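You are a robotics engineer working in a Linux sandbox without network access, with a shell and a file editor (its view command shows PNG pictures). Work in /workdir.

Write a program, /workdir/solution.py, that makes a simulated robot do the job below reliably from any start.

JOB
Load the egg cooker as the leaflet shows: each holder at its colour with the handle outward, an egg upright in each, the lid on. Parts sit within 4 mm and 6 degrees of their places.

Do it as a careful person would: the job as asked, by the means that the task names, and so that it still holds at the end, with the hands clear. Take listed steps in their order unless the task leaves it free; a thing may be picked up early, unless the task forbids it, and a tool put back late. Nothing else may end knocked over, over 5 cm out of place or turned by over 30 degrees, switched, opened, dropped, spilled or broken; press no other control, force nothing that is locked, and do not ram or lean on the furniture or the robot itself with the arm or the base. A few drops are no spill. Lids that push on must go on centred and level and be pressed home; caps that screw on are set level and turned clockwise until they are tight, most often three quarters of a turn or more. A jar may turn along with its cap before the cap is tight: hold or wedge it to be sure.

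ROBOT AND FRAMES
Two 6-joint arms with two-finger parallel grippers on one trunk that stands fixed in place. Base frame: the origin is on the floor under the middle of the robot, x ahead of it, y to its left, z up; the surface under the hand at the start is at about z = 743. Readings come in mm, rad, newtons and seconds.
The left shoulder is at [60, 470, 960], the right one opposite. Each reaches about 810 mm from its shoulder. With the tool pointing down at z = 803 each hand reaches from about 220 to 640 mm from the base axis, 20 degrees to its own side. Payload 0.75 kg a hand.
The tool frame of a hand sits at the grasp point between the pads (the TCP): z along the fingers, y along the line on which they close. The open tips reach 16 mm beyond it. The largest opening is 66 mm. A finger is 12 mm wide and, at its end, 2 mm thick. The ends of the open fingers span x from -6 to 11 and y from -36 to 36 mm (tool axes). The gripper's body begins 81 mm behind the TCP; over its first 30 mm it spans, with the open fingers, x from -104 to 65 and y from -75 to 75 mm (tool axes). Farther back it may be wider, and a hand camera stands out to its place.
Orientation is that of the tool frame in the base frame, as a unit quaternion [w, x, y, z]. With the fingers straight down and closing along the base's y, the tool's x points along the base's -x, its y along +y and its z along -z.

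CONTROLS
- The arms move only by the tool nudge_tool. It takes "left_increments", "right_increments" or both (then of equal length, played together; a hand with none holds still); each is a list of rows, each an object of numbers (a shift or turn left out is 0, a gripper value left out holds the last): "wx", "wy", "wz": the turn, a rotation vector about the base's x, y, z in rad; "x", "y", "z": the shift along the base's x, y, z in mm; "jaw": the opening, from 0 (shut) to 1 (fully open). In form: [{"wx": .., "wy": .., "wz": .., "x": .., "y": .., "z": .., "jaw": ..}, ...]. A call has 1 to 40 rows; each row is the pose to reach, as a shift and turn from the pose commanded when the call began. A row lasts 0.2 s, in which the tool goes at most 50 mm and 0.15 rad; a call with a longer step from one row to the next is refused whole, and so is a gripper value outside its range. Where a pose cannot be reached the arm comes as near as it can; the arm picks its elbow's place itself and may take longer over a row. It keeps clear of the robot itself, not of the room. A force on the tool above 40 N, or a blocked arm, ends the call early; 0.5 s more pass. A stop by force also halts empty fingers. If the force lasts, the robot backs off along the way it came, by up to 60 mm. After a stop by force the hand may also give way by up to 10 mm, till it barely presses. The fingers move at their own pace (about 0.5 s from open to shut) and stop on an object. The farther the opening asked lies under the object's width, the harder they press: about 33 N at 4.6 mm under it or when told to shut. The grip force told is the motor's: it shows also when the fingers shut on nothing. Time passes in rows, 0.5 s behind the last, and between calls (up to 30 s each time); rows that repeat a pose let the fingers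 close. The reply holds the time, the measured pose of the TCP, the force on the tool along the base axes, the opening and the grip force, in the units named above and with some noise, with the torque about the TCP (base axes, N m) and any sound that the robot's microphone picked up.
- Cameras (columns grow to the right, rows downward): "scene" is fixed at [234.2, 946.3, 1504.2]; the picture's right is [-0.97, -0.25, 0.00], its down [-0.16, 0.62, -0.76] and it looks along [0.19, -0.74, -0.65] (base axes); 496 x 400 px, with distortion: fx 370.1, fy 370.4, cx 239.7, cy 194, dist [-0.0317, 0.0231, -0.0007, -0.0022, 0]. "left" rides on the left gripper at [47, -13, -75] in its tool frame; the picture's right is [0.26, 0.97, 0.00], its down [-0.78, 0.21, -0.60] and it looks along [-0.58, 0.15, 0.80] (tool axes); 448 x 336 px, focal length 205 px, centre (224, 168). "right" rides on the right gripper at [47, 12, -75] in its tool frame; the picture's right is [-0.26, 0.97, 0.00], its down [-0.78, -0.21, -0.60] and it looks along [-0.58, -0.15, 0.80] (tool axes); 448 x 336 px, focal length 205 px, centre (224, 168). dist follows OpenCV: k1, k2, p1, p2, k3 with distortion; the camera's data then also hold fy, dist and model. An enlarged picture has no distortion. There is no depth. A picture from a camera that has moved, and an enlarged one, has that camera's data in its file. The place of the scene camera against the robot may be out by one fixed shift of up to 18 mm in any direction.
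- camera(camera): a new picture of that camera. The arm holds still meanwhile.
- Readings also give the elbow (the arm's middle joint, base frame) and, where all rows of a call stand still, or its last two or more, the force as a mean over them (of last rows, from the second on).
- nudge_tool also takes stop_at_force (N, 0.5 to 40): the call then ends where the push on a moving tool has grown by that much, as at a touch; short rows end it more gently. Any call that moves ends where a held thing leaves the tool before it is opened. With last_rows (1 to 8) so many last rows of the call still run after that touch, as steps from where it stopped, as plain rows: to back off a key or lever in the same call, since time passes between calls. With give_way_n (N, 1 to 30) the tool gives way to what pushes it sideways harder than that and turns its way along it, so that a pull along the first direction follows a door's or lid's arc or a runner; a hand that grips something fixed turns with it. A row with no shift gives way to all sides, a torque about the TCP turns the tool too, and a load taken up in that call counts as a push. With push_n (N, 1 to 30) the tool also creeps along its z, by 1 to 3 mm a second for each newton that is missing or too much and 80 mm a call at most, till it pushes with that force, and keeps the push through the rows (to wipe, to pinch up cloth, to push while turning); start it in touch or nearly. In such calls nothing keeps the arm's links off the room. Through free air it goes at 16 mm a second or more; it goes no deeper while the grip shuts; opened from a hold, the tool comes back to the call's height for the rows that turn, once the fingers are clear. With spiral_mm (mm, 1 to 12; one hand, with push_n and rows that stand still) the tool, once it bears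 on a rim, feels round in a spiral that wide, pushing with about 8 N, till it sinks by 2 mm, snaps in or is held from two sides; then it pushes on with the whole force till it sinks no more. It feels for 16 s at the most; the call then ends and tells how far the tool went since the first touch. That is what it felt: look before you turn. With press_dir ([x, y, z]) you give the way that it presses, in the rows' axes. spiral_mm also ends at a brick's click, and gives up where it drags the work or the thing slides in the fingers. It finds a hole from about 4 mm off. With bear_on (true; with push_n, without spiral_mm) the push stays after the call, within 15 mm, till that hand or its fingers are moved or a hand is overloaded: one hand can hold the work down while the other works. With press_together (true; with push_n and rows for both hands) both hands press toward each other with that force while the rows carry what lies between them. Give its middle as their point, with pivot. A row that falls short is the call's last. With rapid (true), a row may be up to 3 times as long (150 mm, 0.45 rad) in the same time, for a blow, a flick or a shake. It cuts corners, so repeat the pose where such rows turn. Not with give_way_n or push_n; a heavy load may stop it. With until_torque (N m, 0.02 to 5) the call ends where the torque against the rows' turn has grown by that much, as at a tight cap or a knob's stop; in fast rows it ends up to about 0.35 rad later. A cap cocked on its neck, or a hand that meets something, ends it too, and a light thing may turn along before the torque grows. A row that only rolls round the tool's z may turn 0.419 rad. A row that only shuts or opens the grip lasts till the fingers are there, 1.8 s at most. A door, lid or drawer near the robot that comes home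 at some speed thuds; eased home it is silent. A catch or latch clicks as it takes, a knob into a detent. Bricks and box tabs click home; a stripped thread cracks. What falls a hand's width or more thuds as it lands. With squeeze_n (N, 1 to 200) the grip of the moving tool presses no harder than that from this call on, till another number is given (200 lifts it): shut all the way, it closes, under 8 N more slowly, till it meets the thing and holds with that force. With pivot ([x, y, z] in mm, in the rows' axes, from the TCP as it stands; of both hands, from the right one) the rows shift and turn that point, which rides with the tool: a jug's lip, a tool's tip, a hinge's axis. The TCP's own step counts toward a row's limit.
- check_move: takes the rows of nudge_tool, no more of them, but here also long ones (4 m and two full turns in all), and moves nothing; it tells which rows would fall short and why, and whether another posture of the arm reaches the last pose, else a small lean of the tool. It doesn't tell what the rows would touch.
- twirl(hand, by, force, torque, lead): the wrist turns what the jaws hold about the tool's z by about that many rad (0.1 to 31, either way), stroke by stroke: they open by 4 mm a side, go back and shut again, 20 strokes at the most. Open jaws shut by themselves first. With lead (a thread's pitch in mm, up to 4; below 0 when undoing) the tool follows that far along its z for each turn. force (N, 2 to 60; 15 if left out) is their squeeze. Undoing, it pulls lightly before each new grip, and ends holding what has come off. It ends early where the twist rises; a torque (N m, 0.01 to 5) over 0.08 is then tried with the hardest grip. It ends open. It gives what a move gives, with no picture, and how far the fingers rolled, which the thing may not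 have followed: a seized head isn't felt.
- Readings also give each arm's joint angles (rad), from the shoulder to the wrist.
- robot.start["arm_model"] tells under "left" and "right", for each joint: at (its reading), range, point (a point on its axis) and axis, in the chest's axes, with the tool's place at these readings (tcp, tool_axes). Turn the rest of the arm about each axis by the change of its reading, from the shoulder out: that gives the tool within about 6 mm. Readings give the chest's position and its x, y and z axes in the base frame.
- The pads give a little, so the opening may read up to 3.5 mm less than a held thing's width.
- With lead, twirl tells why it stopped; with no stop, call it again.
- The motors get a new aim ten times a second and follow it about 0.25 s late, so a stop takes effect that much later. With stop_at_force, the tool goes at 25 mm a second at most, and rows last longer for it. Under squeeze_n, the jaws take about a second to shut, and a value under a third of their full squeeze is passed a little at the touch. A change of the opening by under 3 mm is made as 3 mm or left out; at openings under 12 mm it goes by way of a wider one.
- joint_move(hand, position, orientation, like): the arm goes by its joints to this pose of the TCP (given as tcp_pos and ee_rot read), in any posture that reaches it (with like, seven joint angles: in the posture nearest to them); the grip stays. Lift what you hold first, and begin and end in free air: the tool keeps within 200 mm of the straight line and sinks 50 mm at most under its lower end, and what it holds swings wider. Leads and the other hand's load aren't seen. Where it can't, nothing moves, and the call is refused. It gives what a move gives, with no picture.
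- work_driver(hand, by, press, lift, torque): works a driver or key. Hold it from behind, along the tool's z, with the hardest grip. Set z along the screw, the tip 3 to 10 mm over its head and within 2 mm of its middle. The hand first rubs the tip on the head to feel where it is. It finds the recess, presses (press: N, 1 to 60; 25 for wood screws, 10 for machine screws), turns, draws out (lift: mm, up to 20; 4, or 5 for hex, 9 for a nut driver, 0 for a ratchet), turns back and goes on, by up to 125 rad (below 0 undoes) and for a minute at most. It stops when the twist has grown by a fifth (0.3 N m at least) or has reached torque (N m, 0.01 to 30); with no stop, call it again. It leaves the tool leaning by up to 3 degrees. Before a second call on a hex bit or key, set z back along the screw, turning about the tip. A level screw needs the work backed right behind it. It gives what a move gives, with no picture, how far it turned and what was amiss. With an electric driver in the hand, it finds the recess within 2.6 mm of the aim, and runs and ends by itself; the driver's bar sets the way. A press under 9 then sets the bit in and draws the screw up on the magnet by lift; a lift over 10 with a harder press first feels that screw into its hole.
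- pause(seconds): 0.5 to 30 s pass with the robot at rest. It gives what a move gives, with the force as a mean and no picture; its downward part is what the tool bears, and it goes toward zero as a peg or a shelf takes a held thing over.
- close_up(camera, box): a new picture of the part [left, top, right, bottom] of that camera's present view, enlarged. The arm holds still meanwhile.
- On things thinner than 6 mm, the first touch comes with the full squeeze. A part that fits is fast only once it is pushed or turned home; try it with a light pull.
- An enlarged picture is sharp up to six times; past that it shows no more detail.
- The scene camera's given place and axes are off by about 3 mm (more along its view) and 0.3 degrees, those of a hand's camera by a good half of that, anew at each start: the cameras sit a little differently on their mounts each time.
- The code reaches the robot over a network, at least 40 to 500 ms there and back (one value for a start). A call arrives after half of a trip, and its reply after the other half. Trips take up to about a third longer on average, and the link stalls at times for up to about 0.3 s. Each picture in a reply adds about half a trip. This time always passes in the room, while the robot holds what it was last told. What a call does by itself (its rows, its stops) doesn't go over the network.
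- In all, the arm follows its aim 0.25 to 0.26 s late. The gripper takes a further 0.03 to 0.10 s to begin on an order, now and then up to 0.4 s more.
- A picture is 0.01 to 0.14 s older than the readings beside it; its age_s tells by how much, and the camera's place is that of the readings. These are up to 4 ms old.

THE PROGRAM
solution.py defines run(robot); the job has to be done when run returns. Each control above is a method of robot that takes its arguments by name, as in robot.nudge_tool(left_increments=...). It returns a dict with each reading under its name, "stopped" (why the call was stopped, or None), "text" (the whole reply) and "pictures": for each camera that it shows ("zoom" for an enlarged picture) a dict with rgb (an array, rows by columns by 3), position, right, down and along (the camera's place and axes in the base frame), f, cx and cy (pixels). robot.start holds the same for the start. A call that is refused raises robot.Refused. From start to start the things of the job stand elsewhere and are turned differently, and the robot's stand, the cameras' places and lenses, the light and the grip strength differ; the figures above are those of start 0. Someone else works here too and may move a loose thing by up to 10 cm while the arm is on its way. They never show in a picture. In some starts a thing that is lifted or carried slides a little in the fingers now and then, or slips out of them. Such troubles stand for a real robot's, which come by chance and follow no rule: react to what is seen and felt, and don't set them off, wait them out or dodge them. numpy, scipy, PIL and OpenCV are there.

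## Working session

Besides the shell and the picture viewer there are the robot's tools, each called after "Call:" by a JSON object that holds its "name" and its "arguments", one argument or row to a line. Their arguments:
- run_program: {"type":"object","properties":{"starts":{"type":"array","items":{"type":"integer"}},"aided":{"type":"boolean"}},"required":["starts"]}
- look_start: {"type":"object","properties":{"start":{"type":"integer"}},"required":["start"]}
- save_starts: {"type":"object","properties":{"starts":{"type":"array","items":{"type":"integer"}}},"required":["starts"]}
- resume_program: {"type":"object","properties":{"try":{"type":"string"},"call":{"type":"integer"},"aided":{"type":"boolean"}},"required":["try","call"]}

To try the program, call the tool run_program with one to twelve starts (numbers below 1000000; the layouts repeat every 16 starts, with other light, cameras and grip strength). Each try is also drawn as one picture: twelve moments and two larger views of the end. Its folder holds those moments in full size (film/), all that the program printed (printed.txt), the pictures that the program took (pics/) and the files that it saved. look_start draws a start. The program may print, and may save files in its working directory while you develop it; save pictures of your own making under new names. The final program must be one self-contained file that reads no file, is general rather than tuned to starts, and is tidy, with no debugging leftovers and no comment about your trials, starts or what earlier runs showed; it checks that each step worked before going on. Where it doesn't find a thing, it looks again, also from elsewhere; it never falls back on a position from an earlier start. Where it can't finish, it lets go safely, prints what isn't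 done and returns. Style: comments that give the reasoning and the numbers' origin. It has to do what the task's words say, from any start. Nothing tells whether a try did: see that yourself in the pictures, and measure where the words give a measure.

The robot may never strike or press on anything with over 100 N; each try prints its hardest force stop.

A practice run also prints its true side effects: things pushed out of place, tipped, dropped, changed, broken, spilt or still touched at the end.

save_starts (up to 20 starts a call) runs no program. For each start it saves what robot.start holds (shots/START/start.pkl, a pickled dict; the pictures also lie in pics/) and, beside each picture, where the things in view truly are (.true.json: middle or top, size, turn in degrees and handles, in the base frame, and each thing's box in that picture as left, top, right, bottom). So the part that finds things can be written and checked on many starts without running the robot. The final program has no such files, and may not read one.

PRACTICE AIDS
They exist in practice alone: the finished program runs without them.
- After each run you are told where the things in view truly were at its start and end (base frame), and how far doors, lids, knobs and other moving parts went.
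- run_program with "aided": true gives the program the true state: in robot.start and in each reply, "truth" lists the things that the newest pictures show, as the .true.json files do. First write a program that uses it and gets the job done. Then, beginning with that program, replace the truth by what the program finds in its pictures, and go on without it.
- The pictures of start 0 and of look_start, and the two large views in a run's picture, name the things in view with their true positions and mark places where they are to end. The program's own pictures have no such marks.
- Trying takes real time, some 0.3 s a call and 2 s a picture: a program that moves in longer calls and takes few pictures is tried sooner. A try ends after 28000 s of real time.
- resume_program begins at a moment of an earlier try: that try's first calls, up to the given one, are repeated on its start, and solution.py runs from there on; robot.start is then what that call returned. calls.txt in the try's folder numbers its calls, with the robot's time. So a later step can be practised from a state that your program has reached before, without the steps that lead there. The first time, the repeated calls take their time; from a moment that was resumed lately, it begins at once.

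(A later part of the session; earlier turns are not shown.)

```bash
cd /workdir && cat parts/3_vision.py parts/4_belief.py
```

```text
# -------------------------------------------------------------------------------------- vision

def camera_pose(picture):
    pose = shift(*picture["position"])
    axes = np.c_[picture["right"], picture["down"], picture["along"]]
    pose[:3, :3] = Rotation.from_matrix(axes).as_matrix()
    return pose


def sample(image, pixels, method=cv2.INTER_LINEAR, border=cv2.BORDER_CONSTANT):
    """The image's values at a table of pixel positions."""
    return cv2.remap(image, np.asarray(pixels, np.float32), None, method, borderMode=border)


class View:
    """An undistorted picture.  Poses given to it are those of a shape in the camera's frame.

    `blockers` are pairs of a shape and its pose that may hide the shape looked for.
    """

    def __init__(self, rgb, focal, centre, camera):
        self.image = cv2.GaussianBlur(np.asarray(rgb, np.float32), (0, 0), 0.7)
        self.focal, self.camera = focal, camera
        self.centre = np.float32(centre) - 0.5   # OpenCV counts from a pixel's middle
        self.free = np.zeros(rgb.shape[:2], np.uint8)
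        self.free[3:-3, 3:-3] = 1
        self.fields = {}

    def pixels(self, points):
        return points[..., :2] * (self.focal / np.maximum(points[..., 2:], 1)) + self.centre

    def cover(self, points, margin):
        """Leave out of all fits what the convex hull of these points covers."""
        hull = cv2.convexHull(np.clip(self.pixels(points), -2e4, 2e4).astype(np.int32))
        cv2.fillConvexPoly(self.free, hull, 0)
        cv2.polylines(self.free, [hull], True, 0, 2 * int(margin) + 1)

    def visible(self, shape, pose, blockers, in_picture=True):
        edges = shape.seen_from(inv(pose)[:3, 3])
        if in_picture:
            places = self.pixels(moved(pose, edges[:, :3]))
            edges = edges[sample(self.free, places[None], cv2.INTER_NEAREST)[0] > 0]
        return edges[~self.blocked(moved(pose, edges[:, :3]), blockers)]

    @staticmethod
    def blocked(points, blockers):
        hidden = np.zeros(len(points), bool)
        for shape, pose in blockers:
            middle = moved(pose, shape.corners).mean(0)
            if (norm(np.cross(unit(points), middle), axis=1) < norm(shape.high - shape.low) / 2).any():
                back = inv(pose)
                hidden |= shape.hides(moved(back, points), back[:3, 3], 0.5)
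        return hidden

    def normals(self, pose, edges):
        """Each sample's pixel, its normal in the picture and the sign of its brighter side."""
        places = self.pixels(moved(pose, edges[:, :3]))
        along, bright = (self.pixels(moved(pose, edges[:, :3] + 0.1 * edges[:, k:k + 3])) - places
                         for k in (3, 6))
        normals = unit(along)[:, ::-1] * (-1, 1)
        return places, normals, np.sign((bright * normals).sum(1))

    def field(self, blur):
        """Edge directions as (cos, sin) of the doubled angle, spread over `blur` pixels.

        Returns the field and the factor by which it is smaller than the picture.
        """
        level = max(0, round(2 * np.log2(blur)))
        if not self.fields:
            smooth = cv2.GaussianBlur(self.image, (0, 0), 0.8)
            dx, dy = cv2.Sobel(smooth, -1, 1, 0, scale=1 / 8), cv2.Sobel(smooth, -1, 0, 1, scale=1 / 8)
            doubled = np.dstack([(dx * dx - dy * dy).sum(2), 2 * (dx * dy).sum(2)])
            # Edges count alike whatever their contrast, once it is well over the grain.
            self.fields["sharp"] = doubled * (self.free / (norm(doubled, axis=2) + 12))[..., None]
        if level not in self.fields:
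            blur = 2 ** (level / 2)
            scale = min(1, 1.5 / blur)
            small = cv2.resize(self.fields["sharp"], None, fx=scale, fy=scale,
                               interpolation=cv2.INTER_AREA)
            self.fields[level] = cv2.GaussianBlur(small, (0, 0), blur * scale) * (1 + blur / 2), scale
        return self.fields[level]

    def agreement(self, pose, edges, points, blur):
        """How well the picture's edges agree with each set of `points`: `edges` moved a little."""
        field, scale = self.field(blur)
        normal_x, normal_y = self.normals(pose, edges)[1].T
        wanted = np.c_[normal_x ** 2 - normal_y ** 2, 2 * normal_x * normal_y].astype(np.float32)
        lens = np.diag([self.focal * scale, self.focal * scale, 1, 0])[:3]
        lens[:2, 2] = (self.centre + 0.5) * scale - 0.5
        found = sample(field, cv2.perspectiveTransform(points, lens))
        return found.reshape(len(points), -1) @ wanted.ravel() / len(edges)

    def seek(self, shape, pose, spread, blockers):
        """The best of many poses drawn round `pose` with the covariance `spread`."""
        edges = self.visible(shape, pose, blockers, in_picture=False)
        if len(edges) < 10:
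            return pose
        edges = edges[::1 + len(edges) // 150]
        steps = np.random.default_rng(0).normal(size=(3000, 6)) @ np.linalg.cholesky(spread).T
        steps[0] = 0
        for scale in (1.3, 0.5, 0.2, 0.08):
            points = moved(pose @ twist(scale * steps), edges[:, :3])
            scatter = np.median(norm(self.pixels(points[:100]) - self.pixels(points[0]), axis=2))
            if scatter < 2:
                break
            doubt = 0.004 * scale ** 2 * (steps @ inv(spread) * steps).sum(1)
            score = self.agreement(pose, edges, points, max(1, scatter / 6)) - doubt
            pose = pose @ twist(scale * steps[score.argmax()])
        return pose

    def nearest_edges(self, pose, edges, reach):
        """Search along each sample's normal: the edge's pixel, the normal, and if there is one."""
        places, normals, signs = self.normals(pose, edges)
        offsets = np.arange(-reach - 1, reach + 1.01, 0.5)
        track = places[:, None] + offsets[:, None] * normals[:, None]
        sideways = (normals[:, ::-1] * (-1, 1))[:, None]
        left, middle, right = (sample(self.image, track + k * sideways, cv2.INTER_CUBIC,
                                      cv2.BORDER_REPLICATE) for k in (-1.5, 0, 1.5))
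        profile = (left + middle + right) / 3
        slope = profile[:, 2:] - profile[:, :-2]
        strength = np.where(signs[:, None] == 0, np.sqrt((slope ** 2).mean(2)),
                            slope.mean(2) * signs[:, None])
        before, here, after = strength[:, :-2], strength[:, 1:-1], strength[:, 2:]
        askew = np.sqrt(((right - left)[:, 2:-2] ** 2).mean(2)) / 3
        # A peak of over 2 grey levels a pixel that runs within about 30 degrees of the model's edge.
        peak = (here > before) & (here >= after) & (here > 2) & (askew < 0.6 * here)
        merit = peak * np.abs(here) ** 0.5 * np.exp(-(offsets[2:-2] / reach) ** 2)
        best = np.arange(len(edges)), merit.argmax(1)
        bend = np.minimum(before[best] - 2 * here[best] + after[best], -1e-6)
        offset = offsets[2:-2][best[1]] + np.clip(0.25 * (before[best] - after[best]) / bend, -1, 1)
        return places + offset[:, None] * normals, normals, peak[best]

    def fit(self, shape, start, expected, spread, blockers):
        """Move the shape from `start` onto the picture's edges, given where it is expected.

        Returns the pose, the information matrix that the edges add, the share of the visible
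        samples that lie on an edge, and their number.
        """
        pose, prior = start, inv(spread)
        per_mm = self.focal / max(moved(start, shape.corners)[:, 2].mean(), 60)
        tolerance = max(1.1, 0.6 * per_mm)   # the models are good to about 0.6 mm
        for reach in np.ceil(np.array([6, 3.5, 2, 2]) * tolerance):
            edges = self.visible(shape, pose, blockers)
            if len(edges) < 10:
                return pose, np.zeros((6, 6)), 0.0, 0
            targets, normals, found = self.nearest_edges(pose, edges, reach)
            for width in reach * np.array([0.5, 0.4, 0.3, 0.25]):
                points = moved(pose, edges[:, :3])
                misses = ((targets - self.pixels(points)) * normals).sum(1)
                depth = points[:, 2:]
                pull = np.c_[normals, -(normals * points[:, :2] / depth).sum(1)] * self.focal / depth
                pull = pull @ pose[:3, :3]
                slopes = np.c_[pull, np.cross(edges[:, :3], pull)]
                # Robust weights; neighbouring samples err alike, so each counts for a third.
                weights = found / (1 + (misses / width) ** 2) ** 2 / (3 * (tolerance / 2) ** 2)
                information = slopes.T @ (slopes * weights[:, None])
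                gradient = slopes.T @ (weights * misses) - prior @ untwist(inv(expected) @ pose)
                pose = pose @ twist(np.linalg.solve(information + prior, gradient))
        hits = int((found & (np.abs(misses) < tolerance)).sum())
        return pose, information, hits / len(edges), hits

    def shows(self, points, world):
        """Which of these points of the base frame can be seen."""
        points = moved(inv(self.camera.pose), points)
        return ((sample(self.free, self.pixels(points)[None], cv2.INTER_NEAREST)[0] > 0)
                & ~self.blocked(points, world.blockers(self)))

    def colour(self, points, blockers=()):
        """The median colour at those of the points that can be seen, or None."""
        places = self.pixels(points)[None]
        seen = (sample(self.free, places, cv2.INTER_NEAREST)[0] > 0) & ~self.blocked(points, blockers)
        return np.median(sample(self.image, places)[0, seen], 0) if seen.mean() > 0.3 else None


def colour_name(colour, metal):
    """Name a handle's or a mark's colour; bare metal beside it tells the light's cast and strength."""
    if colour is None or metal is None:
        return None
    relative = (colour + 1) / (metal + 1)
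    hue, saturation, value = cv2.cvtColor(np.float32([[relative]]), cv2.COLOR_RGB2HSV)[0, 0]
    if saturation < 0.3 or value * saturation < 0.13:
        return "white" if value > 0.65 else "black"
    hues = {"red": 0, "yellow": 52, "green": 125, "blue": 215}
    return min(hues, key=lambda name: abs(wrapped(hue - hues[name], 360)))


# ------------------------------------------------------------------------------ what is where

class Belief:
    """A Kalman filter over the errors of all frames, six numbers to a frame."""

    def __init__(self):
        self.errors = np.zeros(0)
        self.covariance = np.zeros((0, 0))

    def new_slot(self):
        self.errors = np.pad(self.errors, (0, 6))
        self.covariance = np.pad(self.covariance, (0, 6))
        return np.arange(len(self.errors) - 6, len(self.errors))

    def predict(self, camera, frame):
        """The frame's pose as the camera should see it, and its derivatives by the errors."""
        expected = inv(camera.pose) @ frame.pose
        slopes = np.zeros((6, len(self.errors)))
        for index in np.union1d(camera.slots(), frame.slots()):
            self.errors[index] += 1e-5
            slopes[:, index] = untwist(inv(camera.pose @ expected) @ frame.pose) / 1e-5
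            self.errors[index] -= 1e-5
        return expected, slopes

    def correct(self, slopes, spread, step, information):
        """Take in a fit that moved a predicted pose with covariance `spread` by `step`."""
        gain = self.covariance @ slopes.T @ inv(spread)
        self.errors += gain @ step
        self.covariance -= gain @ (spread - inv(inv(spread) + information)) @ gain.T
        self.covariance = (self.covariance + self.covariance.T) / 2


def doubt(level, height, tilt, yaw):
    """Standard deviations of a pose's six numbers, from mm and degrees."""
    return np.array([level, level, height, tilt * DEG, tilt * DEG, yaw * DEG])


class Frame:
    """A pose relative to a parent frame (None for the base), with an error that is estimated."""

    def __init__(self, belief, parent, base, deviation):
        self.belief, self.slot = belief, belief.new_slot()
        self.parent, self.base = parent, base
        self.fade(0, deviation)

    @property
    def local(self):
        return self.base @ twist(self.belief.errors[self.slot])

    @property
    def pose(self):
        return self.parent.pose @ self.local if self.parent else self.local

    def slots(self):
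        return np.r_[self.parent.slots(), self.slot] if self.parent else self.slot

    def attach(self, parent, pose, deviation):
        """From now on the frame rides on `parent`, starting from `pose` in the base frame."""
        self.parent, self.base = parent, inv(parent.pose) @ pose
        self.fade(0, deviation)

    def loosen(self, deviation):
        self.belief.covariance[self.slot, self.slot] += np.square(deviation)

    def fade(self, kept, deviation):
        """Forget the error's estimate but for the share `kept`."""
        self.belief.errors[self.slot] *= kept
        self.belief.covariance[self.slot] *= kept
        self.belief.covariance[:, self.slot] *= kept
        self.loosen(np.sqrt(1 - kept ** 2) * deviation)


class Thing(Frame):
    def __init__(self, shape, parent, pose, deviation, colour=None):
        super().__init__(parent.belief, parent, inv(parent.pose) @ pose, deviation)
        self.shape, self.colour = shape, colour

    def __str__(self):
        return f"{self.colour} holder" if self.colour else NAMES[self.shape]


WORK_AREA = (190, -720, 950, 860)   # x and y from and to: what the arms reach, and a little more
FIT_NOISE = doubt(0.2, 0.3, 0.15, 0.1)  # what the models' own errors leave open in one picture
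GOOD_FIT = 0.55     # share of samples on an edge; clutter gives up to 0.45, a true fit 0.6 or more


class World:
    """The things found so far, and the means to find and follow them in pictures."""

    def __init__(self):
        self.belief = Belief()
        self.table = Frame(self.belief, None, shift(z=743), doubt(0, 10, 0, 0))
        self.things = []
        self.vacated = []   # the places from which things have gone lately

    def all(self, shape):
        return [thing for thing in self.things if thing.shape is shape]

    @property
    def height(self):
        return self.table.pose[2, 3]

    def forget(self, thing):
        debug_say("forget", thing, thing.pose[:3, 3])  # DEBUG
        self.things.remove(thing)
        self.vacated.append(np.r_[thing.pose[:2, 3], self.height])

    def blockers(self, view, but=None):
        back = inv(view.camera.pose)
        return [(thing.shape, back @ thing.pose) for thing in self.things if thing is not but]

    def share_in_view(self, view, thing):
        pose = inv(view.camera.pose) @ thing.pose
        return (len(view.visible(thing.shape, pose, self.blockers(view, thing)))
                / len(thing.shape.seen_from(inv(pose)[:3, 3])))

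    def observe(self, view, thing, seek=True):
        """Correct all estimates by a picture of the thing; False if it is not where expected."""
        expected, slopes = self.belief.predict(view.camera, thing)
        spread = slopes @ self.belief.covariance @ slopes.T + np.diag(FIT_NOISE ** 2)
        # Distance comes from apparent size, which blur and bevels falsify by about 0.15 mm a side.
        sight = inv(expected)[:3, 3] * 0.15 / thing.shape.radius
        spread[:3, :3] += np.outer(sight, sight)
        blockers = self.blockers(view, thing)
        starts = [expected] + ([view.seek(thing.shape, expected, spread, blockers)] if seek else [])
        if np.allclose(starts[0], starts[-1]):
            starts = starts[:1]
        pose, information, quality, hits = max(
            (view.fit(thing.shape, start, expected, spread, blockers) for start in starts),
            key=lambda fit: fit[3])
        step = untwist(inv(expected) @ pose)
        surprise = step @ inv(spread) @ step
        debug_fit(view, thing, pose, blockers, quality, hits, step, surprise)  # DEBUG
        if quality < GOOD_FIT or hits < 20 or surprise > 40:   # 6 is usual for six numbers
            return False
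        self.belief.correct(slopes, spread, step, information)
        return True

    def track(self, view, thing):
        """Like observe, but allowing that the thing has been nudged or has slid."""
        if self.observe(view, thing):
            return True
        before = self.belief.covariance.copy()
        thing.loosen(doubt(6, 0, 0, 6) if thing.parent is self.table else doubt(4, 4, 5, 5))
        if thing.shape is not COOKER and self.observe(view, thing):
            return True
        self.belief.covariance = before
        return False

    def candidates(self, view, shape, area):
        """Upright poses on the table at which the picture resembles the shape, best first."""
        back, blockers = inv(view.camera.pose), self.blockers(view)
        step = 4 if shape.radius < 60 else 6
        yaws = np.arange(0, shape.period or 1e-3, 1.5 * step / shape.radius)
        if shape is LEAFLET:    # it is there to be read, so it faces the robot more or less
            yaws = yaws[np.sin(yaws) < -0.6]
        side = 24 * step    # within a patch this wide the shape shows the same edges
        offsets = lattice(np.arange(0, side, step) - side / 2, np.arange(0, side, step) - side / 2, [0])
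        found = []
        for x, y in lattice(np.arange(area[0], area[2], side), np.arange(area[1], area[3], side)):
            middle = np.array([x + side / 2, y + side / 2, self.height])
            places = middle + offsets
            above = places + (0, 0, min(shape.high[2], 30))
            usable = sample(view.free, view.pixels(moved(back, above))[None], cv2.INTER_NEAREST)[0] > 0
            for thing in self.things:
                if thing.shape is not BOARD or shape is not EGG:
                    local = moved(inv(thing.pose), places + (0, 0, 10))
                    usable &= ((local < thing.shape.low) | (local > thing.shape.high)).any(1) \
                        | (shape is BOARD and thing.shape is EGG)
            if not usable.any():
                continue
            places, slides = places[usable], np.float32(offsets[usable] @ back[:3, :3].T)
            for yaw in yaws:
                pose = back @ flat(*middle, yaw)
                edges = shape.seen_from(inv(pose)[:3, 3], 1 + len(shape.edges) // 100)
                points = np.repeat(slides[:, None], len(edges), 1)
                points += np.float32(moved(pose, edges[:, :3]))
                blur = 0.55 * step * view.focal / max(pose[2, 3], 100)
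                scores = view.agreement(pose, edges, points, blur)
                best = np.argsort(-scores)[:2 if shape.period else 60]
                found += [(scores[k], *places[k], yaw) for k in best]
        chosen = []
        for score, x, y, z, yaw in sorted(found, reverse=True)[:3000]:
            if all(np.hypot(x - a, y - b) > 2.5 * step
                   or abs(wrapped(yaw - c, shape.period or 1)) * shape.radius > 5 * step
                   for a, b, c in chosen):
                chosen.append((x, y, yaw))
                yield flat(x, y, z, yaw), blockers

    def discover(self, view, shape, wanted, area=WORK_AREA):
        """Add up to `wanted` things of this shape that stand on the table and are not yet known."""
        back = inv(view.camera.pose)
        spread = np.diag(doubt(8, 4, 0.3, 8) ** 2)
        fits = []
        for pose, blockers in itertools.islice(self.candidates(view, shape, area), 8 + 8 * wanted):
            start = view.seek(shape, back @ pose, spread / 6, blockers)
            fits.append(view.fit(shape, start, back @ pose, spread, blockers))
        added = []
        for pose, _, _, _ in sorted(fits, key=lambda fit: -fit[2] * fit[3]):
            if len(added) == wanted:
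                break
            # Those taken meanwhile may hide parts of this one, so it is judged anew.
            pose, _, quality, hits = view.fit(shape, pose, pose, spread / 9, self.blockers(view))
            needed = 0.3 * len(shape.seen_from(inv(pose)[:3, 3]))
            debug_cand(view, shape, pose, quality, hits, needed)  # DEBUG
            if quality >= GOOD_FIT and hits >= needed:
                added += self.admit(view, shape, pose)
        return added

    def admit(self, view, shape, pose):
        """Make a thing of a fit if its colour is right and its place is free; [] or [thing]."""
        blockers, colour, height = self.blockers(view), None, self.height
        found = view.camera.pose @ pose
        if shape is HOLDER:
            colour = colour_name(
                view.colour(moved(pose, KNOB + lattice((-3, 3), (-2, 2), (-6, 0, 6))), blockers),
                view.colour(moved(pose, circle(0, 0, RING, 23, 12)[:, :3]), blockers))
            if colour is None or colour in [thing.colour for thing in self.things]:
                return []
        if shape is EGG:
            shell = view.colour(moved(pose, lattice((-8, 0, 8), (-8, 0, 8), (26, 38))), blockers)
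            if shell is None or shell[0] < 80 or shell[0] < 1.15 * shell[2]:   # brown and lit
                return []
            if any((np.abs((inv(board.pose) @ found)[:2, 3]) < BOARD.high[:2]).all()
                   for board in self.all(BOARD)):
                height += EGG_IN_BOARD
        eye = view.camera.pose[:3, 3]   # slide it along the line of sight onto what it stands on
        place = eye + (found[:3, 3] - eye) * (height - eye[2]) / (found[2, 3] - eye[2])
        standing = flat(*place, yaw_of(found))
        others = [thing for thing in self.things if {thing.shape, shape} != {EGG, BOARD}]
        if clearance(moved(standing, shape.skin)[None], others)[0] < -4 or any(
                norm(thing.pose[:3, 3] - place) < 30 for thing in others):
            return []
        thing = Thing(shape, self.table, standing, doubt(30, 0.3, 0.1, 10), colour)
        if not self.observe(view, thing, seek=False):
            return []
        self.things.append(thing)
        return [thing]


def clearance(points, things, limit=25.0):
    """For each set of points, its least distance from the things' solids, up to `limit`."""
    flat_points = points.reshape(-1, 3)
    x, y, z = np.ascontiguousarray(flat_points.T, np.float32)
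    nearest = np.full(len(flat_points), limit, np.float32)
    for shape, pose in [(thing.shape, thing.pose) for thing in things] + [(PEDESTAL, np.eye(4))]:
        corners = moved(pose, shape.corners)
        low, high = corners.min(0) - limit, corners.max(0) + limit
        near = np.flatnonzero((z < high[2]) & (x > low[0]) & (x < high[0])
                              & (y > low[1]) & (y < high[1]))
        if len(near):
            nearest[near] = np.minimum(nearest[near],
                                       shape.distance(moved(inv(pose), flat_points[near])))
    return nearest.reshape(points.shape[:-1]).min(-1)
```

```bash
cd /workdir && cat parts/5_arm.py parts/6_plan.py
```

```text
# ---------------------------------------------------------------------------- cameras and arms

class Camera(Frame):
    def __init__(self, robot, name, belief, parent, deviation):
        picture = robot.start["pictures"][name]
        pose = camera_pose(picture)
        super().__init__(belief, parent, inv(parent.pose) @ pose if parent else pose, deviation)
        self.robot, self.name = robot, name
        self.focal, self.centre = picture["f"], np.array([picture["cx"], picture["cy"]])
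        self.size = np.array(picture["rgb"].shape[1::-1])

    def view(self, points, per_mm):
        """A picture of the points with so many pixels to a mm, stitched from close-ups."""
        seen = moved(inv(self.pose), points)
        pixels = seen[:, :2] / np.maximum(seen[:, 2:], 30) * self.focal + self.centre
        zoom = np.clip(per_mm * seen[:, 2].max() / self.focal, 1, 6)   # no detail past six times
        tile = self.size / zoom
        low = np.clip(pixels.min(0), 0, self.size - tile / 2)
        high = np.clip(pixels.max(0), low + tile / 2, self.size)
        counts = np.ceil((high - low) / (0.92 * tile))   # the overlap allows for the distortion
        size, centre = ((high - low) * zoom).astype(int), (self.centre - low) * zoom
        canvas = np.zeros((size[1], size[0], 4), np.uint8)
        hull = cv2.convexHull(np.float32(pixels))
        for index in lattice(np.arange(counts[0]), np.arange(counts[1])):
            middle = low + (index + 0.5) * (high - low) / counts
            if cv2.pointPolygonTest(hull, middle.tolist(), True) < -0.4 * norm(tile):
                continue
            corner = np.clip(middle - tile / 2, 0, self.size - tile)
            part = np.round(np.r_[corner, corner + tile]).astype(int).tolist()
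            picture = self.robot.close_up(camera=self.name, box=part)["pictures"]["zoom"]
            scale = zoom * self.focal / picture["f"]
            offset = centre - 0.5 - scale * (np.array([picture["cx"], picture["cy"]]) - 0.5)
            layer = cv2.warpAffine(cv2.cvtColor(np.uint8(picture["rgb"]), cv2.COLOR_RGB2RGBA),
                                   np.c_[scale * np.eye(2), offset], size.tolist(),
                                   flags=cv2.INTER_CUBIC)
            filled = cv2.erode(layer[..., 3], np.ones((5, 5))) == 255
            canvas[filled] = layer[filled]
        view = View(canvas[..., :3], zoom * self.focal, centre, self)
        view.free &= cv2.erode(canvas[..., 3], np.ones((11, 11))) > 0
        return view


# The arm as `arm_model` describes it: the upper arm is cranked by BEND, the wrist is spherical.
UPPER_ARM, FOREARM, HAND_LENGTH, BEND = 305.85, 300.0, 199.75, 0.196
LOWEST = np.array([-2.6, -1.7, BEND + 0.16, -2.2, 0.15, -3.04])     # short of the joints' stops,
HIGHEST = np.array([2.6, 1.215, 3.0, 2.2, 2.19, 3.04])              # a straight elbow or wrist
RESERVE = np.array([0, 0.03, 0.15, 0.1, 0.1, 0.12])     # plans leave this much for corrections
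REACH = 596.0   # from shoulder to wrist, with that reserve
PARKED = np.array([1.3, -0.6, 1.9, 0, 1.5, 0])      # swung outward, clear of the scene's view
SLACK = doubt(0.6, 0.6, 0.1, 0.1)   # what constant joint offsets leave unexplained at the tool


class Arm(Frame):
    """One arm.  As a frame it is the tool, and its six errors are those of the joint readings.

    Joint angles here leave out the reading's idle third one, and count alike on both sides.
    """

    def __init__(self, robot, world, side):
        super().__init__(world.belief, None, None, DEG * np.array([0.7, 0.7, 0.7, 2.5, 2.5, 2.5]))
        sign = 1 if side == "left" else -1
        self.robot, self.world, self.side = robot, world, side
        self.shoulder = np.array([60.0, 470 * sign, 960])
        self.mirror = np.array([-sign, 1, 1, -sign, 1, -sign])
        self.parked = PARKED * (sign, 1, 1, 1, 1, 1)
        self.held = self.command = None
        self.read(robot.start)
        self.tool = Frame(world.belief, self, np.eye(4), SLACK)
        self.camera = Camera(robot, side, world.belief, self.tool, doubt(1.7, 2.2, 0.2, 0.2))

    def read(self, reply):
        self.reply = reply
        self.reading = np.delete(reply[f"{self.side}_joint angles"], 2) * self.mirror
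        self.opening = reply[f"{self.side}_width"]

    @property
    def joints(self):
        return self.reading + self.belief.errors[self.slot]

    @property
    def local(self):
        return self.forward(self.joints)[0]

    def forward(self, joints):
        """The tool's pose and the places of the wrist and the elbow."""
        turn, lift, bend, roll, pitch, spin = np.moveaxis(joints, -1, 0)
        upper_arm = about("z", turn) @ about("y", lift + BEND)
        forearm = about("z", turn) @ about("y", lift + bend)
        tool = forearm @ about("z", roll) @ about("y", pitch) @ about("z", spin)
        elbow = self.shoulder + UPPER_ARM * upper_arm[..., :3, 2]
        wrist = elbow + FOREARM * forearm[..., :3, 2]
        tool[..., :3, 3] = wrist + HAND_LENGTH * tool[..., :3, 2]
        return tool, wrist, elbow

    def inverse(self, tool):
        """The joint angles, elbow up; beyond the arm's reach they lie outside the limits."""
        x, y, z = np.moveaxis(tool[..., :3, 3] - HAND_LENGTH * tool[..., :3, 2] - self.shoulder, -1, 0)
        bend = np.arccos(np.clip((x * x + y * y + z * z - UPPER_ARM ** 2 - FOREARM ** 2)
                                 / (2 * UPPER_ARM * FOREARM), -1, 1))
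        turn = np.arctan2(y, x)
        lift = (np.arctan2(np.hypot(x, y), z)
                - np.arctan2(FOREARM * np.sin(bend), UPPER_ARM + FOREARM * np.cos(bend)))
        hand = about("y", -lift - bend) @ about("z", -turn) @ tool
        return np.stack([turn, lift - BEND, bend + BEND, np.arctan2(hand[..., 1, 2], hand[..., 0, 2]),
                         tilt_of(hand), np.arctan2(hand[..., 2, 1], -hand[..., 2, 0])], -1)

    def joints_for(self, tool):
        return self.inverse(tool @ inv(self.tool.local))

    def allows(self, joints, reserve=1.0):
        reading, margin = joints - self.belief.errors[self.slot], reserve * RESERVE
        return ((reading > LOWEST + margin) & (reading < HIGHEST - margin)).all(-1)

    def drawn_in(self, tool, reach=REACH):
        """The poses, shifted level toward the shoulder as far as the reach demands."""
        wrist = tool[..., :3, 3] - HAND_LENGTH * tool[..., :3, 2] - self.shoulder
        out = norm(wrist[..., :2], axis=-1)
        excess = np.maximum(out - np.sqrt(np.maximum(reach ** 2 - wrist[..., 2] ** 2, 4e4)), 0)
        return shift(-wrist[..., 0] * excess / out, -wrist[..., 1] * excess / out) @ tool

    def room(self, joints, opening, things):
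        """The least distance of the hand and the forearm from the things and the table."""
        tool, wrist, elbow = self.forward(joints)
        points = moved(np.float32(tool), np.float32(hand_skin(opening)))
        forearm = np.linspace(wrist, elbow, 9, axis=-2)
        return np.minimum.reduce([clearance(points, things),
                                  points[..., 2].min(-1) - self.world.height,
                                  clearance(forearm, things, 70) - 45])

    def lead(self, joints, directions):
        """By how much the command has to lead the joints, against gravity and friction.

        Weights (kg), softness (rad per N m) and friction (rad) are fitted to slow moves.
        """
        def energy(angles):
            tool, wrist, elbow = self.forward(angles)
            return 0.00981 * (0.86 * elbow[..., 2] + 0.88 * wrist[..., 2] + 0.32 * tool[..., 2, 3])
        load = (energy(joints[:, None] + 1e-4 * np.eye(6)) - energy(joints)[:, None]) / 1e-4
        friction = (3.7, 3.2, 4.5, 2.5, 2, 4.5) + np.abs(load) * (0, 1.25, 1.1, 0, 0, 0)
        return (load * (0, 2.8, 2.8, 4, 4, 0) + directions * friction) / 1000

    def take_over(self):
        """Rows count from the commanded pose, which is known only once it has been given."""
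        self.command = np.clip(self.reading + self.lead(self.reading[None], 0)[0], LOWEST, HIGHEST)
        pose = self.forward(self.command)[0]
        turn = np.roll(Rotation.from_matrix(pose[:3, :3]).as_quat(), 1)
        try:
            self.read(self.robot.joint_move(hand=self.side, position=pose[:3, 3].tolist(),
                                            orientation=turn.tolist(),
                                            like=list(self.reply[f"{self.side}_joint angles"])))
        except self.robot.Refused:
            debug_say("joint_move refused")  # DEBUG
            self.command = self.reading

    def send(self, commands, opening=None, **options):
        """One call of nudge_tool, with a row for each set of commanded joint angles."""
        start, poses = self.forward(self.command)[0], self.forward(commands)[0]
        steps = np.c_[poses[:, :3, 3] - start[:3, 3], untwist(poses @ inv(start))[:, 3:]]
        jaw = {} if opening is None else {"jaw": float(np.clip(opening / 66, 0, 1))}
        rows = [dict(zip(("x", "y", "z", "wx", "wy", "wz"), step), **jaw) for step in steps.tolist()]
        before = self.reading
        self.read(self.robot.nudge_tool(**{f"{self.side}_increments": rows}, **options))
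        self.command = commands[-1]
        self.tool.fade(0.98 * np.exp(-norm(self.reading - before)), SLACK)
        debug_send(self, commands, opening, options)  # DEBUG
        reason = self.reply["stopped"] or next((key for key in self.reply if "reach" in key), None)
        if reason:
            self.take_over()
            raise Trouble(f"the {self.side} arm stopped: {reason}")

    def follow(self, path, pace=45.0, opening=None):
        """Move through true joint angles, with the tool going up to `pace` mm in a row."""
        track = [self.joints]
        for goal in path:
            poses = self.forward(np.linspace(track[-1], goal, 21))[0]
            steps = untwist(inv(poses[:-1]) @ poses[1:])
            rows = 20 * max(norm(steps[:, :3], axis=1).max() / pace,
                            norm(steps[:, 3:], axis=1).max() / 0.09)
            track += list(np.linspace(track[-1], goal, int(rows) + 2)[1:])
        track = np.array(track) - self.belief.errors[self.slot]
        directions = np.clip(np.diff(track, axis=0) / 0.001, -1, 1)
        commands = np.clip(track[1:] + self.lead(track[1:], directions), LOWEST, HIGHEST)
        # A call's turn is a single rotation vector, so it has to stay well under half a turn.
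        for part in np.array_split(commands, np.ceil(len(commands) / 26)):
            self.send(part, opening)

    def settle(self, tool, points, tolerance):
        """Correct the pose until these points of the tool are within `tolerance` of their aims."""
        goal, extra = self.joints_for(tool), 0
        for _ in range(7):
            miss = norm((moved(tool, points) - moved(self.tool.pose, points)) * (1, 1, 0.5), axis=1)
            debug_settle(self, tool, miss)  # DEBUG
            if miss.max() < tolerance:
                break
            before = goal - self.joints
            self.follow([goal + extra], 10)
            after = goal - self.joints      # a joint that sticks is urged on
            extra = np.where(before * after > 0, extra + np.clip(0.6 * after, -0.004, 0.004), 0)

    def grip(self, opening, **options):
        self.send(np.tile(self.command, (3, 1)), opening, **options)

    def hide(self, view):
        """Leave out of a view what this arm covers in it."""
        back = inv(view.camera.pose)
        for finger in finger_sections(self.opening, FINGER[:, 0]):
            for piece in np.concatenate([finger[:-1], finger[1:]], 1):
                view.cover(moved(back @ self.tool.pose, piece), 6)
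        if view.camera is not self.camera:
            view.cover(moved(back @ self.tool.pose, HAND), 6)
            _, wrist, elbow = self.forward(self.joints)
            for link in moved(back, np.array([[wrist, elbow], [elbow, self.shoulder]])):
                view.cover(link, 45 * view.focal / max(link[:, 2].min(), 200))

    def look(self):
        picture = self.robot.camera(camera=self.side)["pictures"][self.side]
        view = View(picture["rgb"], self.camera.focal, self.camera.centre, self.camera)
        self.hide(view)
        return view


# ------------------------------------------------------------------------------------ planning

class Grasps:
    """The ways to hold one kind of thing: tool poses in its frame, with widths and costs.

    A pinch is given by the place of the finger tips' middle, the width there, the directions
    in which the fingers may close, and a cost.  The tool may lean about the closing line, and
    by `rolls` across it.
    """

    def __init__(self, shape, squeeze, pinches, rolls=(0,), beyond=0.0):
        self.squeeze = squeeze
        rows = np.vstack([[(*tips, width, cost, *angles) for angles in
                           lattice(azimuths, np.arange(-80, 81, 5 if len(rolls) == 1 else 8), rolls)]
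                          for tips, width, azimuths, cost in pinches])
        azimuth, lean, roll = rows[:, 5:].T * DEG
        poses = (shift(*rows[:, :3].T) @ about("z", azimuth) @ about("x", roll)
                 @ about("y", np.pi + lean) @ shift(z=beyond) @ shift(*-TIP))
        skin = moved(poses, hand_skin(rows[:, 3] + 10))
        free = shape.distance(skin.reshape(-1, 3)).reshape(len(rows), -1).min(1) > 1.5
        self.poses, self.widths = poses[free], rows[free, 3]
        # Over its fingers the camera at (47, -75) sees a wedge from -3 to 24 degrees off the tool's z.
        x, _, z = np.moveaxis(moved(inv(poses), shape.edges[:, :3]), -1, 0)
        in_sight = (np.abs(np.arctan2(47 - x, z + 75) - 10.5 * DEG) < 13.5 * DEG).sum(1)
        blind = 3 * np.maximum(1 - in_sight / 70, 0) if len(shape.edges) else 0
        self.costs = (rows[:, 4] + blind + (lean / (40 * DEG)) ** 2 + (roll / (14 * DEG)) ** 2)[free]


GRASPS = {
    GUARD: Grasps(GUARD, 200, [((0, 0, 20), 4, [0], 0), ((0, 0, 22), 44, [90], 3)]),
    GRID: Grasps(GRID, 200, [((0, 0, 36), 4, [0], 0), ((0, 0, 38), 44, [90], 3)]),
    HOLDER: Grasps(HOLDER, 200, [(KNOB - (0, 0, 3), 12, [0, 180], 0),
                                 (KNOB - (0, 0, 3), 18, [90, 270], 0.5)], beyond=2),
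    LID: Grasps(LID, 200, [((0, 0, 24), 22, range(0, 180, 15), 0)], beyond=4),
    EGG: Grasps(EGG, 12, [((0, 0, EGG_WAIST), 43, [0], 0)], rolls=range(-24, 25, 8), beyond=4),
}
PICK_GAP, RELEASE_GAP = 20.0, 6.0   # by so much the fingers are wider than the thing


class Place:
    """Where a thing stands or is to stand, relative to the frame that carries it.

    The last `depth` mm of the way there are a close fit; above them it keeps `aside`.
    """

    def __init__(self, shape, parent, local, depth=0.0, aside=(0, 0, 0)):
        self.shape, self.parent, self.local, self.depth = shape, parent, local, depth
        self.aside = self.pose[:3, :3] @ aside
        under = PEDESTAL.high[0] + 15 - moved(self.pose, shape.corners)[:, 0].min()
        self.aside[0] += max(under, 0)

    @property
    def pose(self):
        return self.parent.pose @ self.local

    def turns(self):
        """The turns about z with which the thing stands there just as well."""
        return about("z", np.arange(0, 359 * DEG, self.shape.period or 15 * DEG))


class Planner:
    def __init__(self, world, arms):
        self.world, self.arms = world, arms

    def others(self, thing):
        return [other for other in self.world.things if other is not thing]

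    def cruise(self):
        """The height at which things pass over all but the leaflet, even over those not yet found."""
        unknown = (HOLDER if self.world.all(LEAFLET) else LEAFLET).high[2] + self.world.height
        held = [arm.held for arm in self.arms]
        return 22 + max([unknown] + [thing.pose[2, 3] + thing.shape.high[2] for thing in self.world.things
                                     if thing.shape is not LEAFLET and thing not in held])

    def way_up(self, arm, tools, place):
        """The tool poses along which a held thing leaves its place: [..., step, pose]."""
        first = place.depth + 10
        rises = np.r_[0, first, np.linspace(first + 8, max(self.cruise() - place.pose[2, 3], first + 12), 5)]
        aside = np.outer(rises > first, place.aside)
        poses = shift(aside[:, 0], aside[:, 1], rises) @ tools[..., None, :, :]
        poses[..., 2:, :, :] = arm.drawn_in(poses[..., 2:, :, :], REACH + (4 if arm.held else 0))
        return poses

    def way_back(self, arm, tools):
        """The tool poses along which the empty hand leaves a grasp: back, then up."""
        back = tools[..., None, :, :] @ shift(z=-np.array([0.0, 20, 45]))
        last = back[..., 2:, :, :]
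        rise = np.maximum(self.cruise() + 20 - last[..., 2, 3], 20) * (0.4, 1)
        return np.concatenate([back, arm.drawn_in(shift(z=rise) @ last)], -3)

    def access(self, arm, thing, place, grasps, openings):
        """The cost of taking or leaving the thing at the place: [turn, grasp].

        Once the thing is in the hand, the reserves that the plan kept may be used up.
        """
        reserve, least = (0.2, -4) if arm.held else (1, 0)
        tools = place.pose @ place.turns()[:, None] @ grasps
        openings = np.broadcast_to(openings, tools.shape[:2])
        others, lifted = self.others(thing), self.way_up(arm, tools, place)
        joints = arm.inverse(np.concatenate([self.way_back(arm, tools), lifted[:, :, 1::2]], 2))
        room = np.where(arm.allows(joints, reserve).all(2)
                        & arm.allows(arm.inverse(lifted), reserve).all(2), 25.0, -np.inf)
        for step in range(joints.shape[2]):
            alive = room > least
            if alive.any():
                room[alive] = np.minimum(room[alive],
                                         arm.room(joints[alive, step], openings[alive], others))
        # Where the arm has to draw in as it lifts, the thing needs room beside its straight way.
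        poses = lifted[:, :, 2:] @ inv(grasps)[:, None]
        sway = norm(poses[..., :2, 3] - place.pose[:2, 3] - place.aside[:2], axis=-1)
        check = (sway > 1) & (room > least)[..., None]
        if check.any():
            check[check] = clearance(moved(poses[check], thing.shape.skin), others) < 6 + least
            room[check.any(2)] = -np.inf
        # The hand follows its path to within about 3 mm, so coming closer than 8 mm has a cost.
        return np.where(room > least, (np.maximum(8 - room, 0) / 3) ** 2, np.inf)

    def options(self, thing, place, gap):
        """The cost of each grasp at the place, and the best turn for it: [arm, grasp] each."""
        grasps = GRASPS[thing.shape]
        costs = np.array([self.access(arm, thing, place, grasps.poses, grasps.widths + gap)
                          for arm in self.arms])
        return costs.min(1) + grasps.costs / 2, costs.argmin(1)

    def free_spots(self, thing):
        """A few roomy spots on the table at which the thing can be set down and taken anew."""
        others, radius = self.others(thing), thing.shape.radius
        spots = lattice(np.arange(200, 620, 15), np.arange(-450, 600, 15), [self.world.height])
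        room = clearance(spots[:, None] + lattice([0], [0], (3, 20, 60, 100)), others, 200) - radius
        reaches = np.array([norm(spots[:, :2] - arm.shoulder[:2], axis=1) for arm in self.arms])
        chosen = []
        for reach in [reaches.max(0)] * 3 + [reaches.min(0)]:   # for both arms, then for either
            cost = np.maximum(reach - 540, 0) + 2 * np.maximum(60 - room, 0) \
                + 0.05 * norm(spots - thing.pose[:3, 3], axis=1)
            cost[room < 15] = np.inf
            for spot in chosen:
                cost[norm(spots - spot, axis=1) < 55] = np.inf
            if np.isfinite(cost.min()):
                chosen.append(spots[cost.argmin()])
        return chosen

    def first_leg(self, thing, start, goal):
        """How to move the thing next: arm, grasp, turn, and the goal or a place on the way."""
        taking, turns = self.options(thing, start, PICK_GAP)
        leaving = self.options(thing, goal, RELEASE_GAP)[0]
        costs, target = taking + leaving, goal
        regrasp = 2.5   # what setting down and taking anew costs in itself
        for spot in self.free_spots(thing):
            for yaw in np.arange(0, thing.shape.period or 1e-3, 30 * DEG):
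                if costs.min() < taking.min() + leaving.min() + regrasp + 1:
                    break
                stop = Place(thing.shape, self.world.table, flat(spot[0], spot[1], 0, yaw))
                between = self.options(thing, stop, PICK_GAP)[0]
                total = taking + between + regrasp + (between + leaving).min()
                if total.min() < costs.min():
                    costs, target = total, stop
        if not np.isfinite(costs.min()):
            debug_say("no way", taking.min(1), leaving.min(1))  # DEBUG
            raise Trouble(f"there is no way to bring the {thing} to its place")
        arm, grasp = np.unravel_index(costs.argmin(), costs.shape)
        debug_say("plan", thing, "take", taking.min(1), "leave", leaving.min(1), "direct", (taking + leaving).min(1), "->", self.arms[arm].side, round(costs.min(), 1), "goal" if target is goal else target.pose[:3, 3], "tilt", round(180 - tilt_of(GRASPS[thing.shape].poses[grasp]) / DEG), "w", GRASPS[thing.shape].widths[grasp])  # DEBUG
        return self.arms[arm], grasp, start.turns()[turns[arm, grasp]], target

    def route(self, arm, goal):
        """Joint angles to pass on the way to `goal`, so that the hand and its load stay clear."""
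        others, ends = self.others(arm.held), np.array([arm.joints, goal])
        routes = [[arm.joints, goal]]
        for rise, reach in lattice((30, 70, 130), (REACH, 520, 440)):
            raised = arm.inverse(arm.drawn_in(shift(z=rise) @ arm.forward(ends)[0], reach))
            routes.append([arm.joints, *np.clip(raised, LOWEST + RESERVE, HIGHEST - RESERVE), goal])
        rooms = []
        for route in routes:
            joints = np.vstack([np.linspace(a, b, 3 + int(np.abs(b - a) @ (30, 30, 25, 12, 12, 6)))
                                for a, b in zip(route, route[1:])])
            room = arm.room(joints, 66.0, others)
            if arm.held:
                skin = moved(arm.forward(joints)[0] @ arm.held.local, arm.held.shape.skin)
                room = np.minimum.reduce([room, clearance(skin, others),
                                          skin[..., 2].min(1) - self.world.height])
            rooms.append(room.min())
            if rooms[-1] > min(18, room[0] - 2, room[-1] - 2):
                return route[1:]
        if max(rooms) < 4:
            raise Trouble(f"the {arm.side} arm has no clear way")
        return routes[int(np.argmax(rooms))][1:]

    def viewpoints(self, arm, point):
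        """Safe joint angles at which the hand's camera sees the point above its fingers."""
        azimuth, lean, roll, distance = lattice(np.arange(0, 360, 30) * DEG, np.array([12, 28, 44]) * DEG,
                                                np.arange(0, 360, 45) * DEG, (240, 330, 440)).T
        eyes = shift(*point) @ about("z", azimuth) @ about("y", np.pi - lean) @ shift(z=-distance)
        tools = eyes @ about("z", roll) @ about("x", -20 * DEG) @ inv(arm.camera.local)
        joints = arm.inverse(tools)
        good = arm.allows(joints) & (tools[:, 2, 3] > self.cruise() + 40) & (tools[:, 2, 2] < -0.6)
        good[good] = arm.room(joints[good], 66.0, self.world.things) >= 25
        for thing in self.world.all(COOKER) + self.world.all(LEAFLET):
            back = inv(thing.pose)
            good &= ~thing.shape.hides(moved(back, eyes[:, :3, 3]), moved(back, point)[0], 0)
        costs = distance / 100 + 2 * lean
        return joints[good][np.argsort(costs[good], kind="stable")]
```

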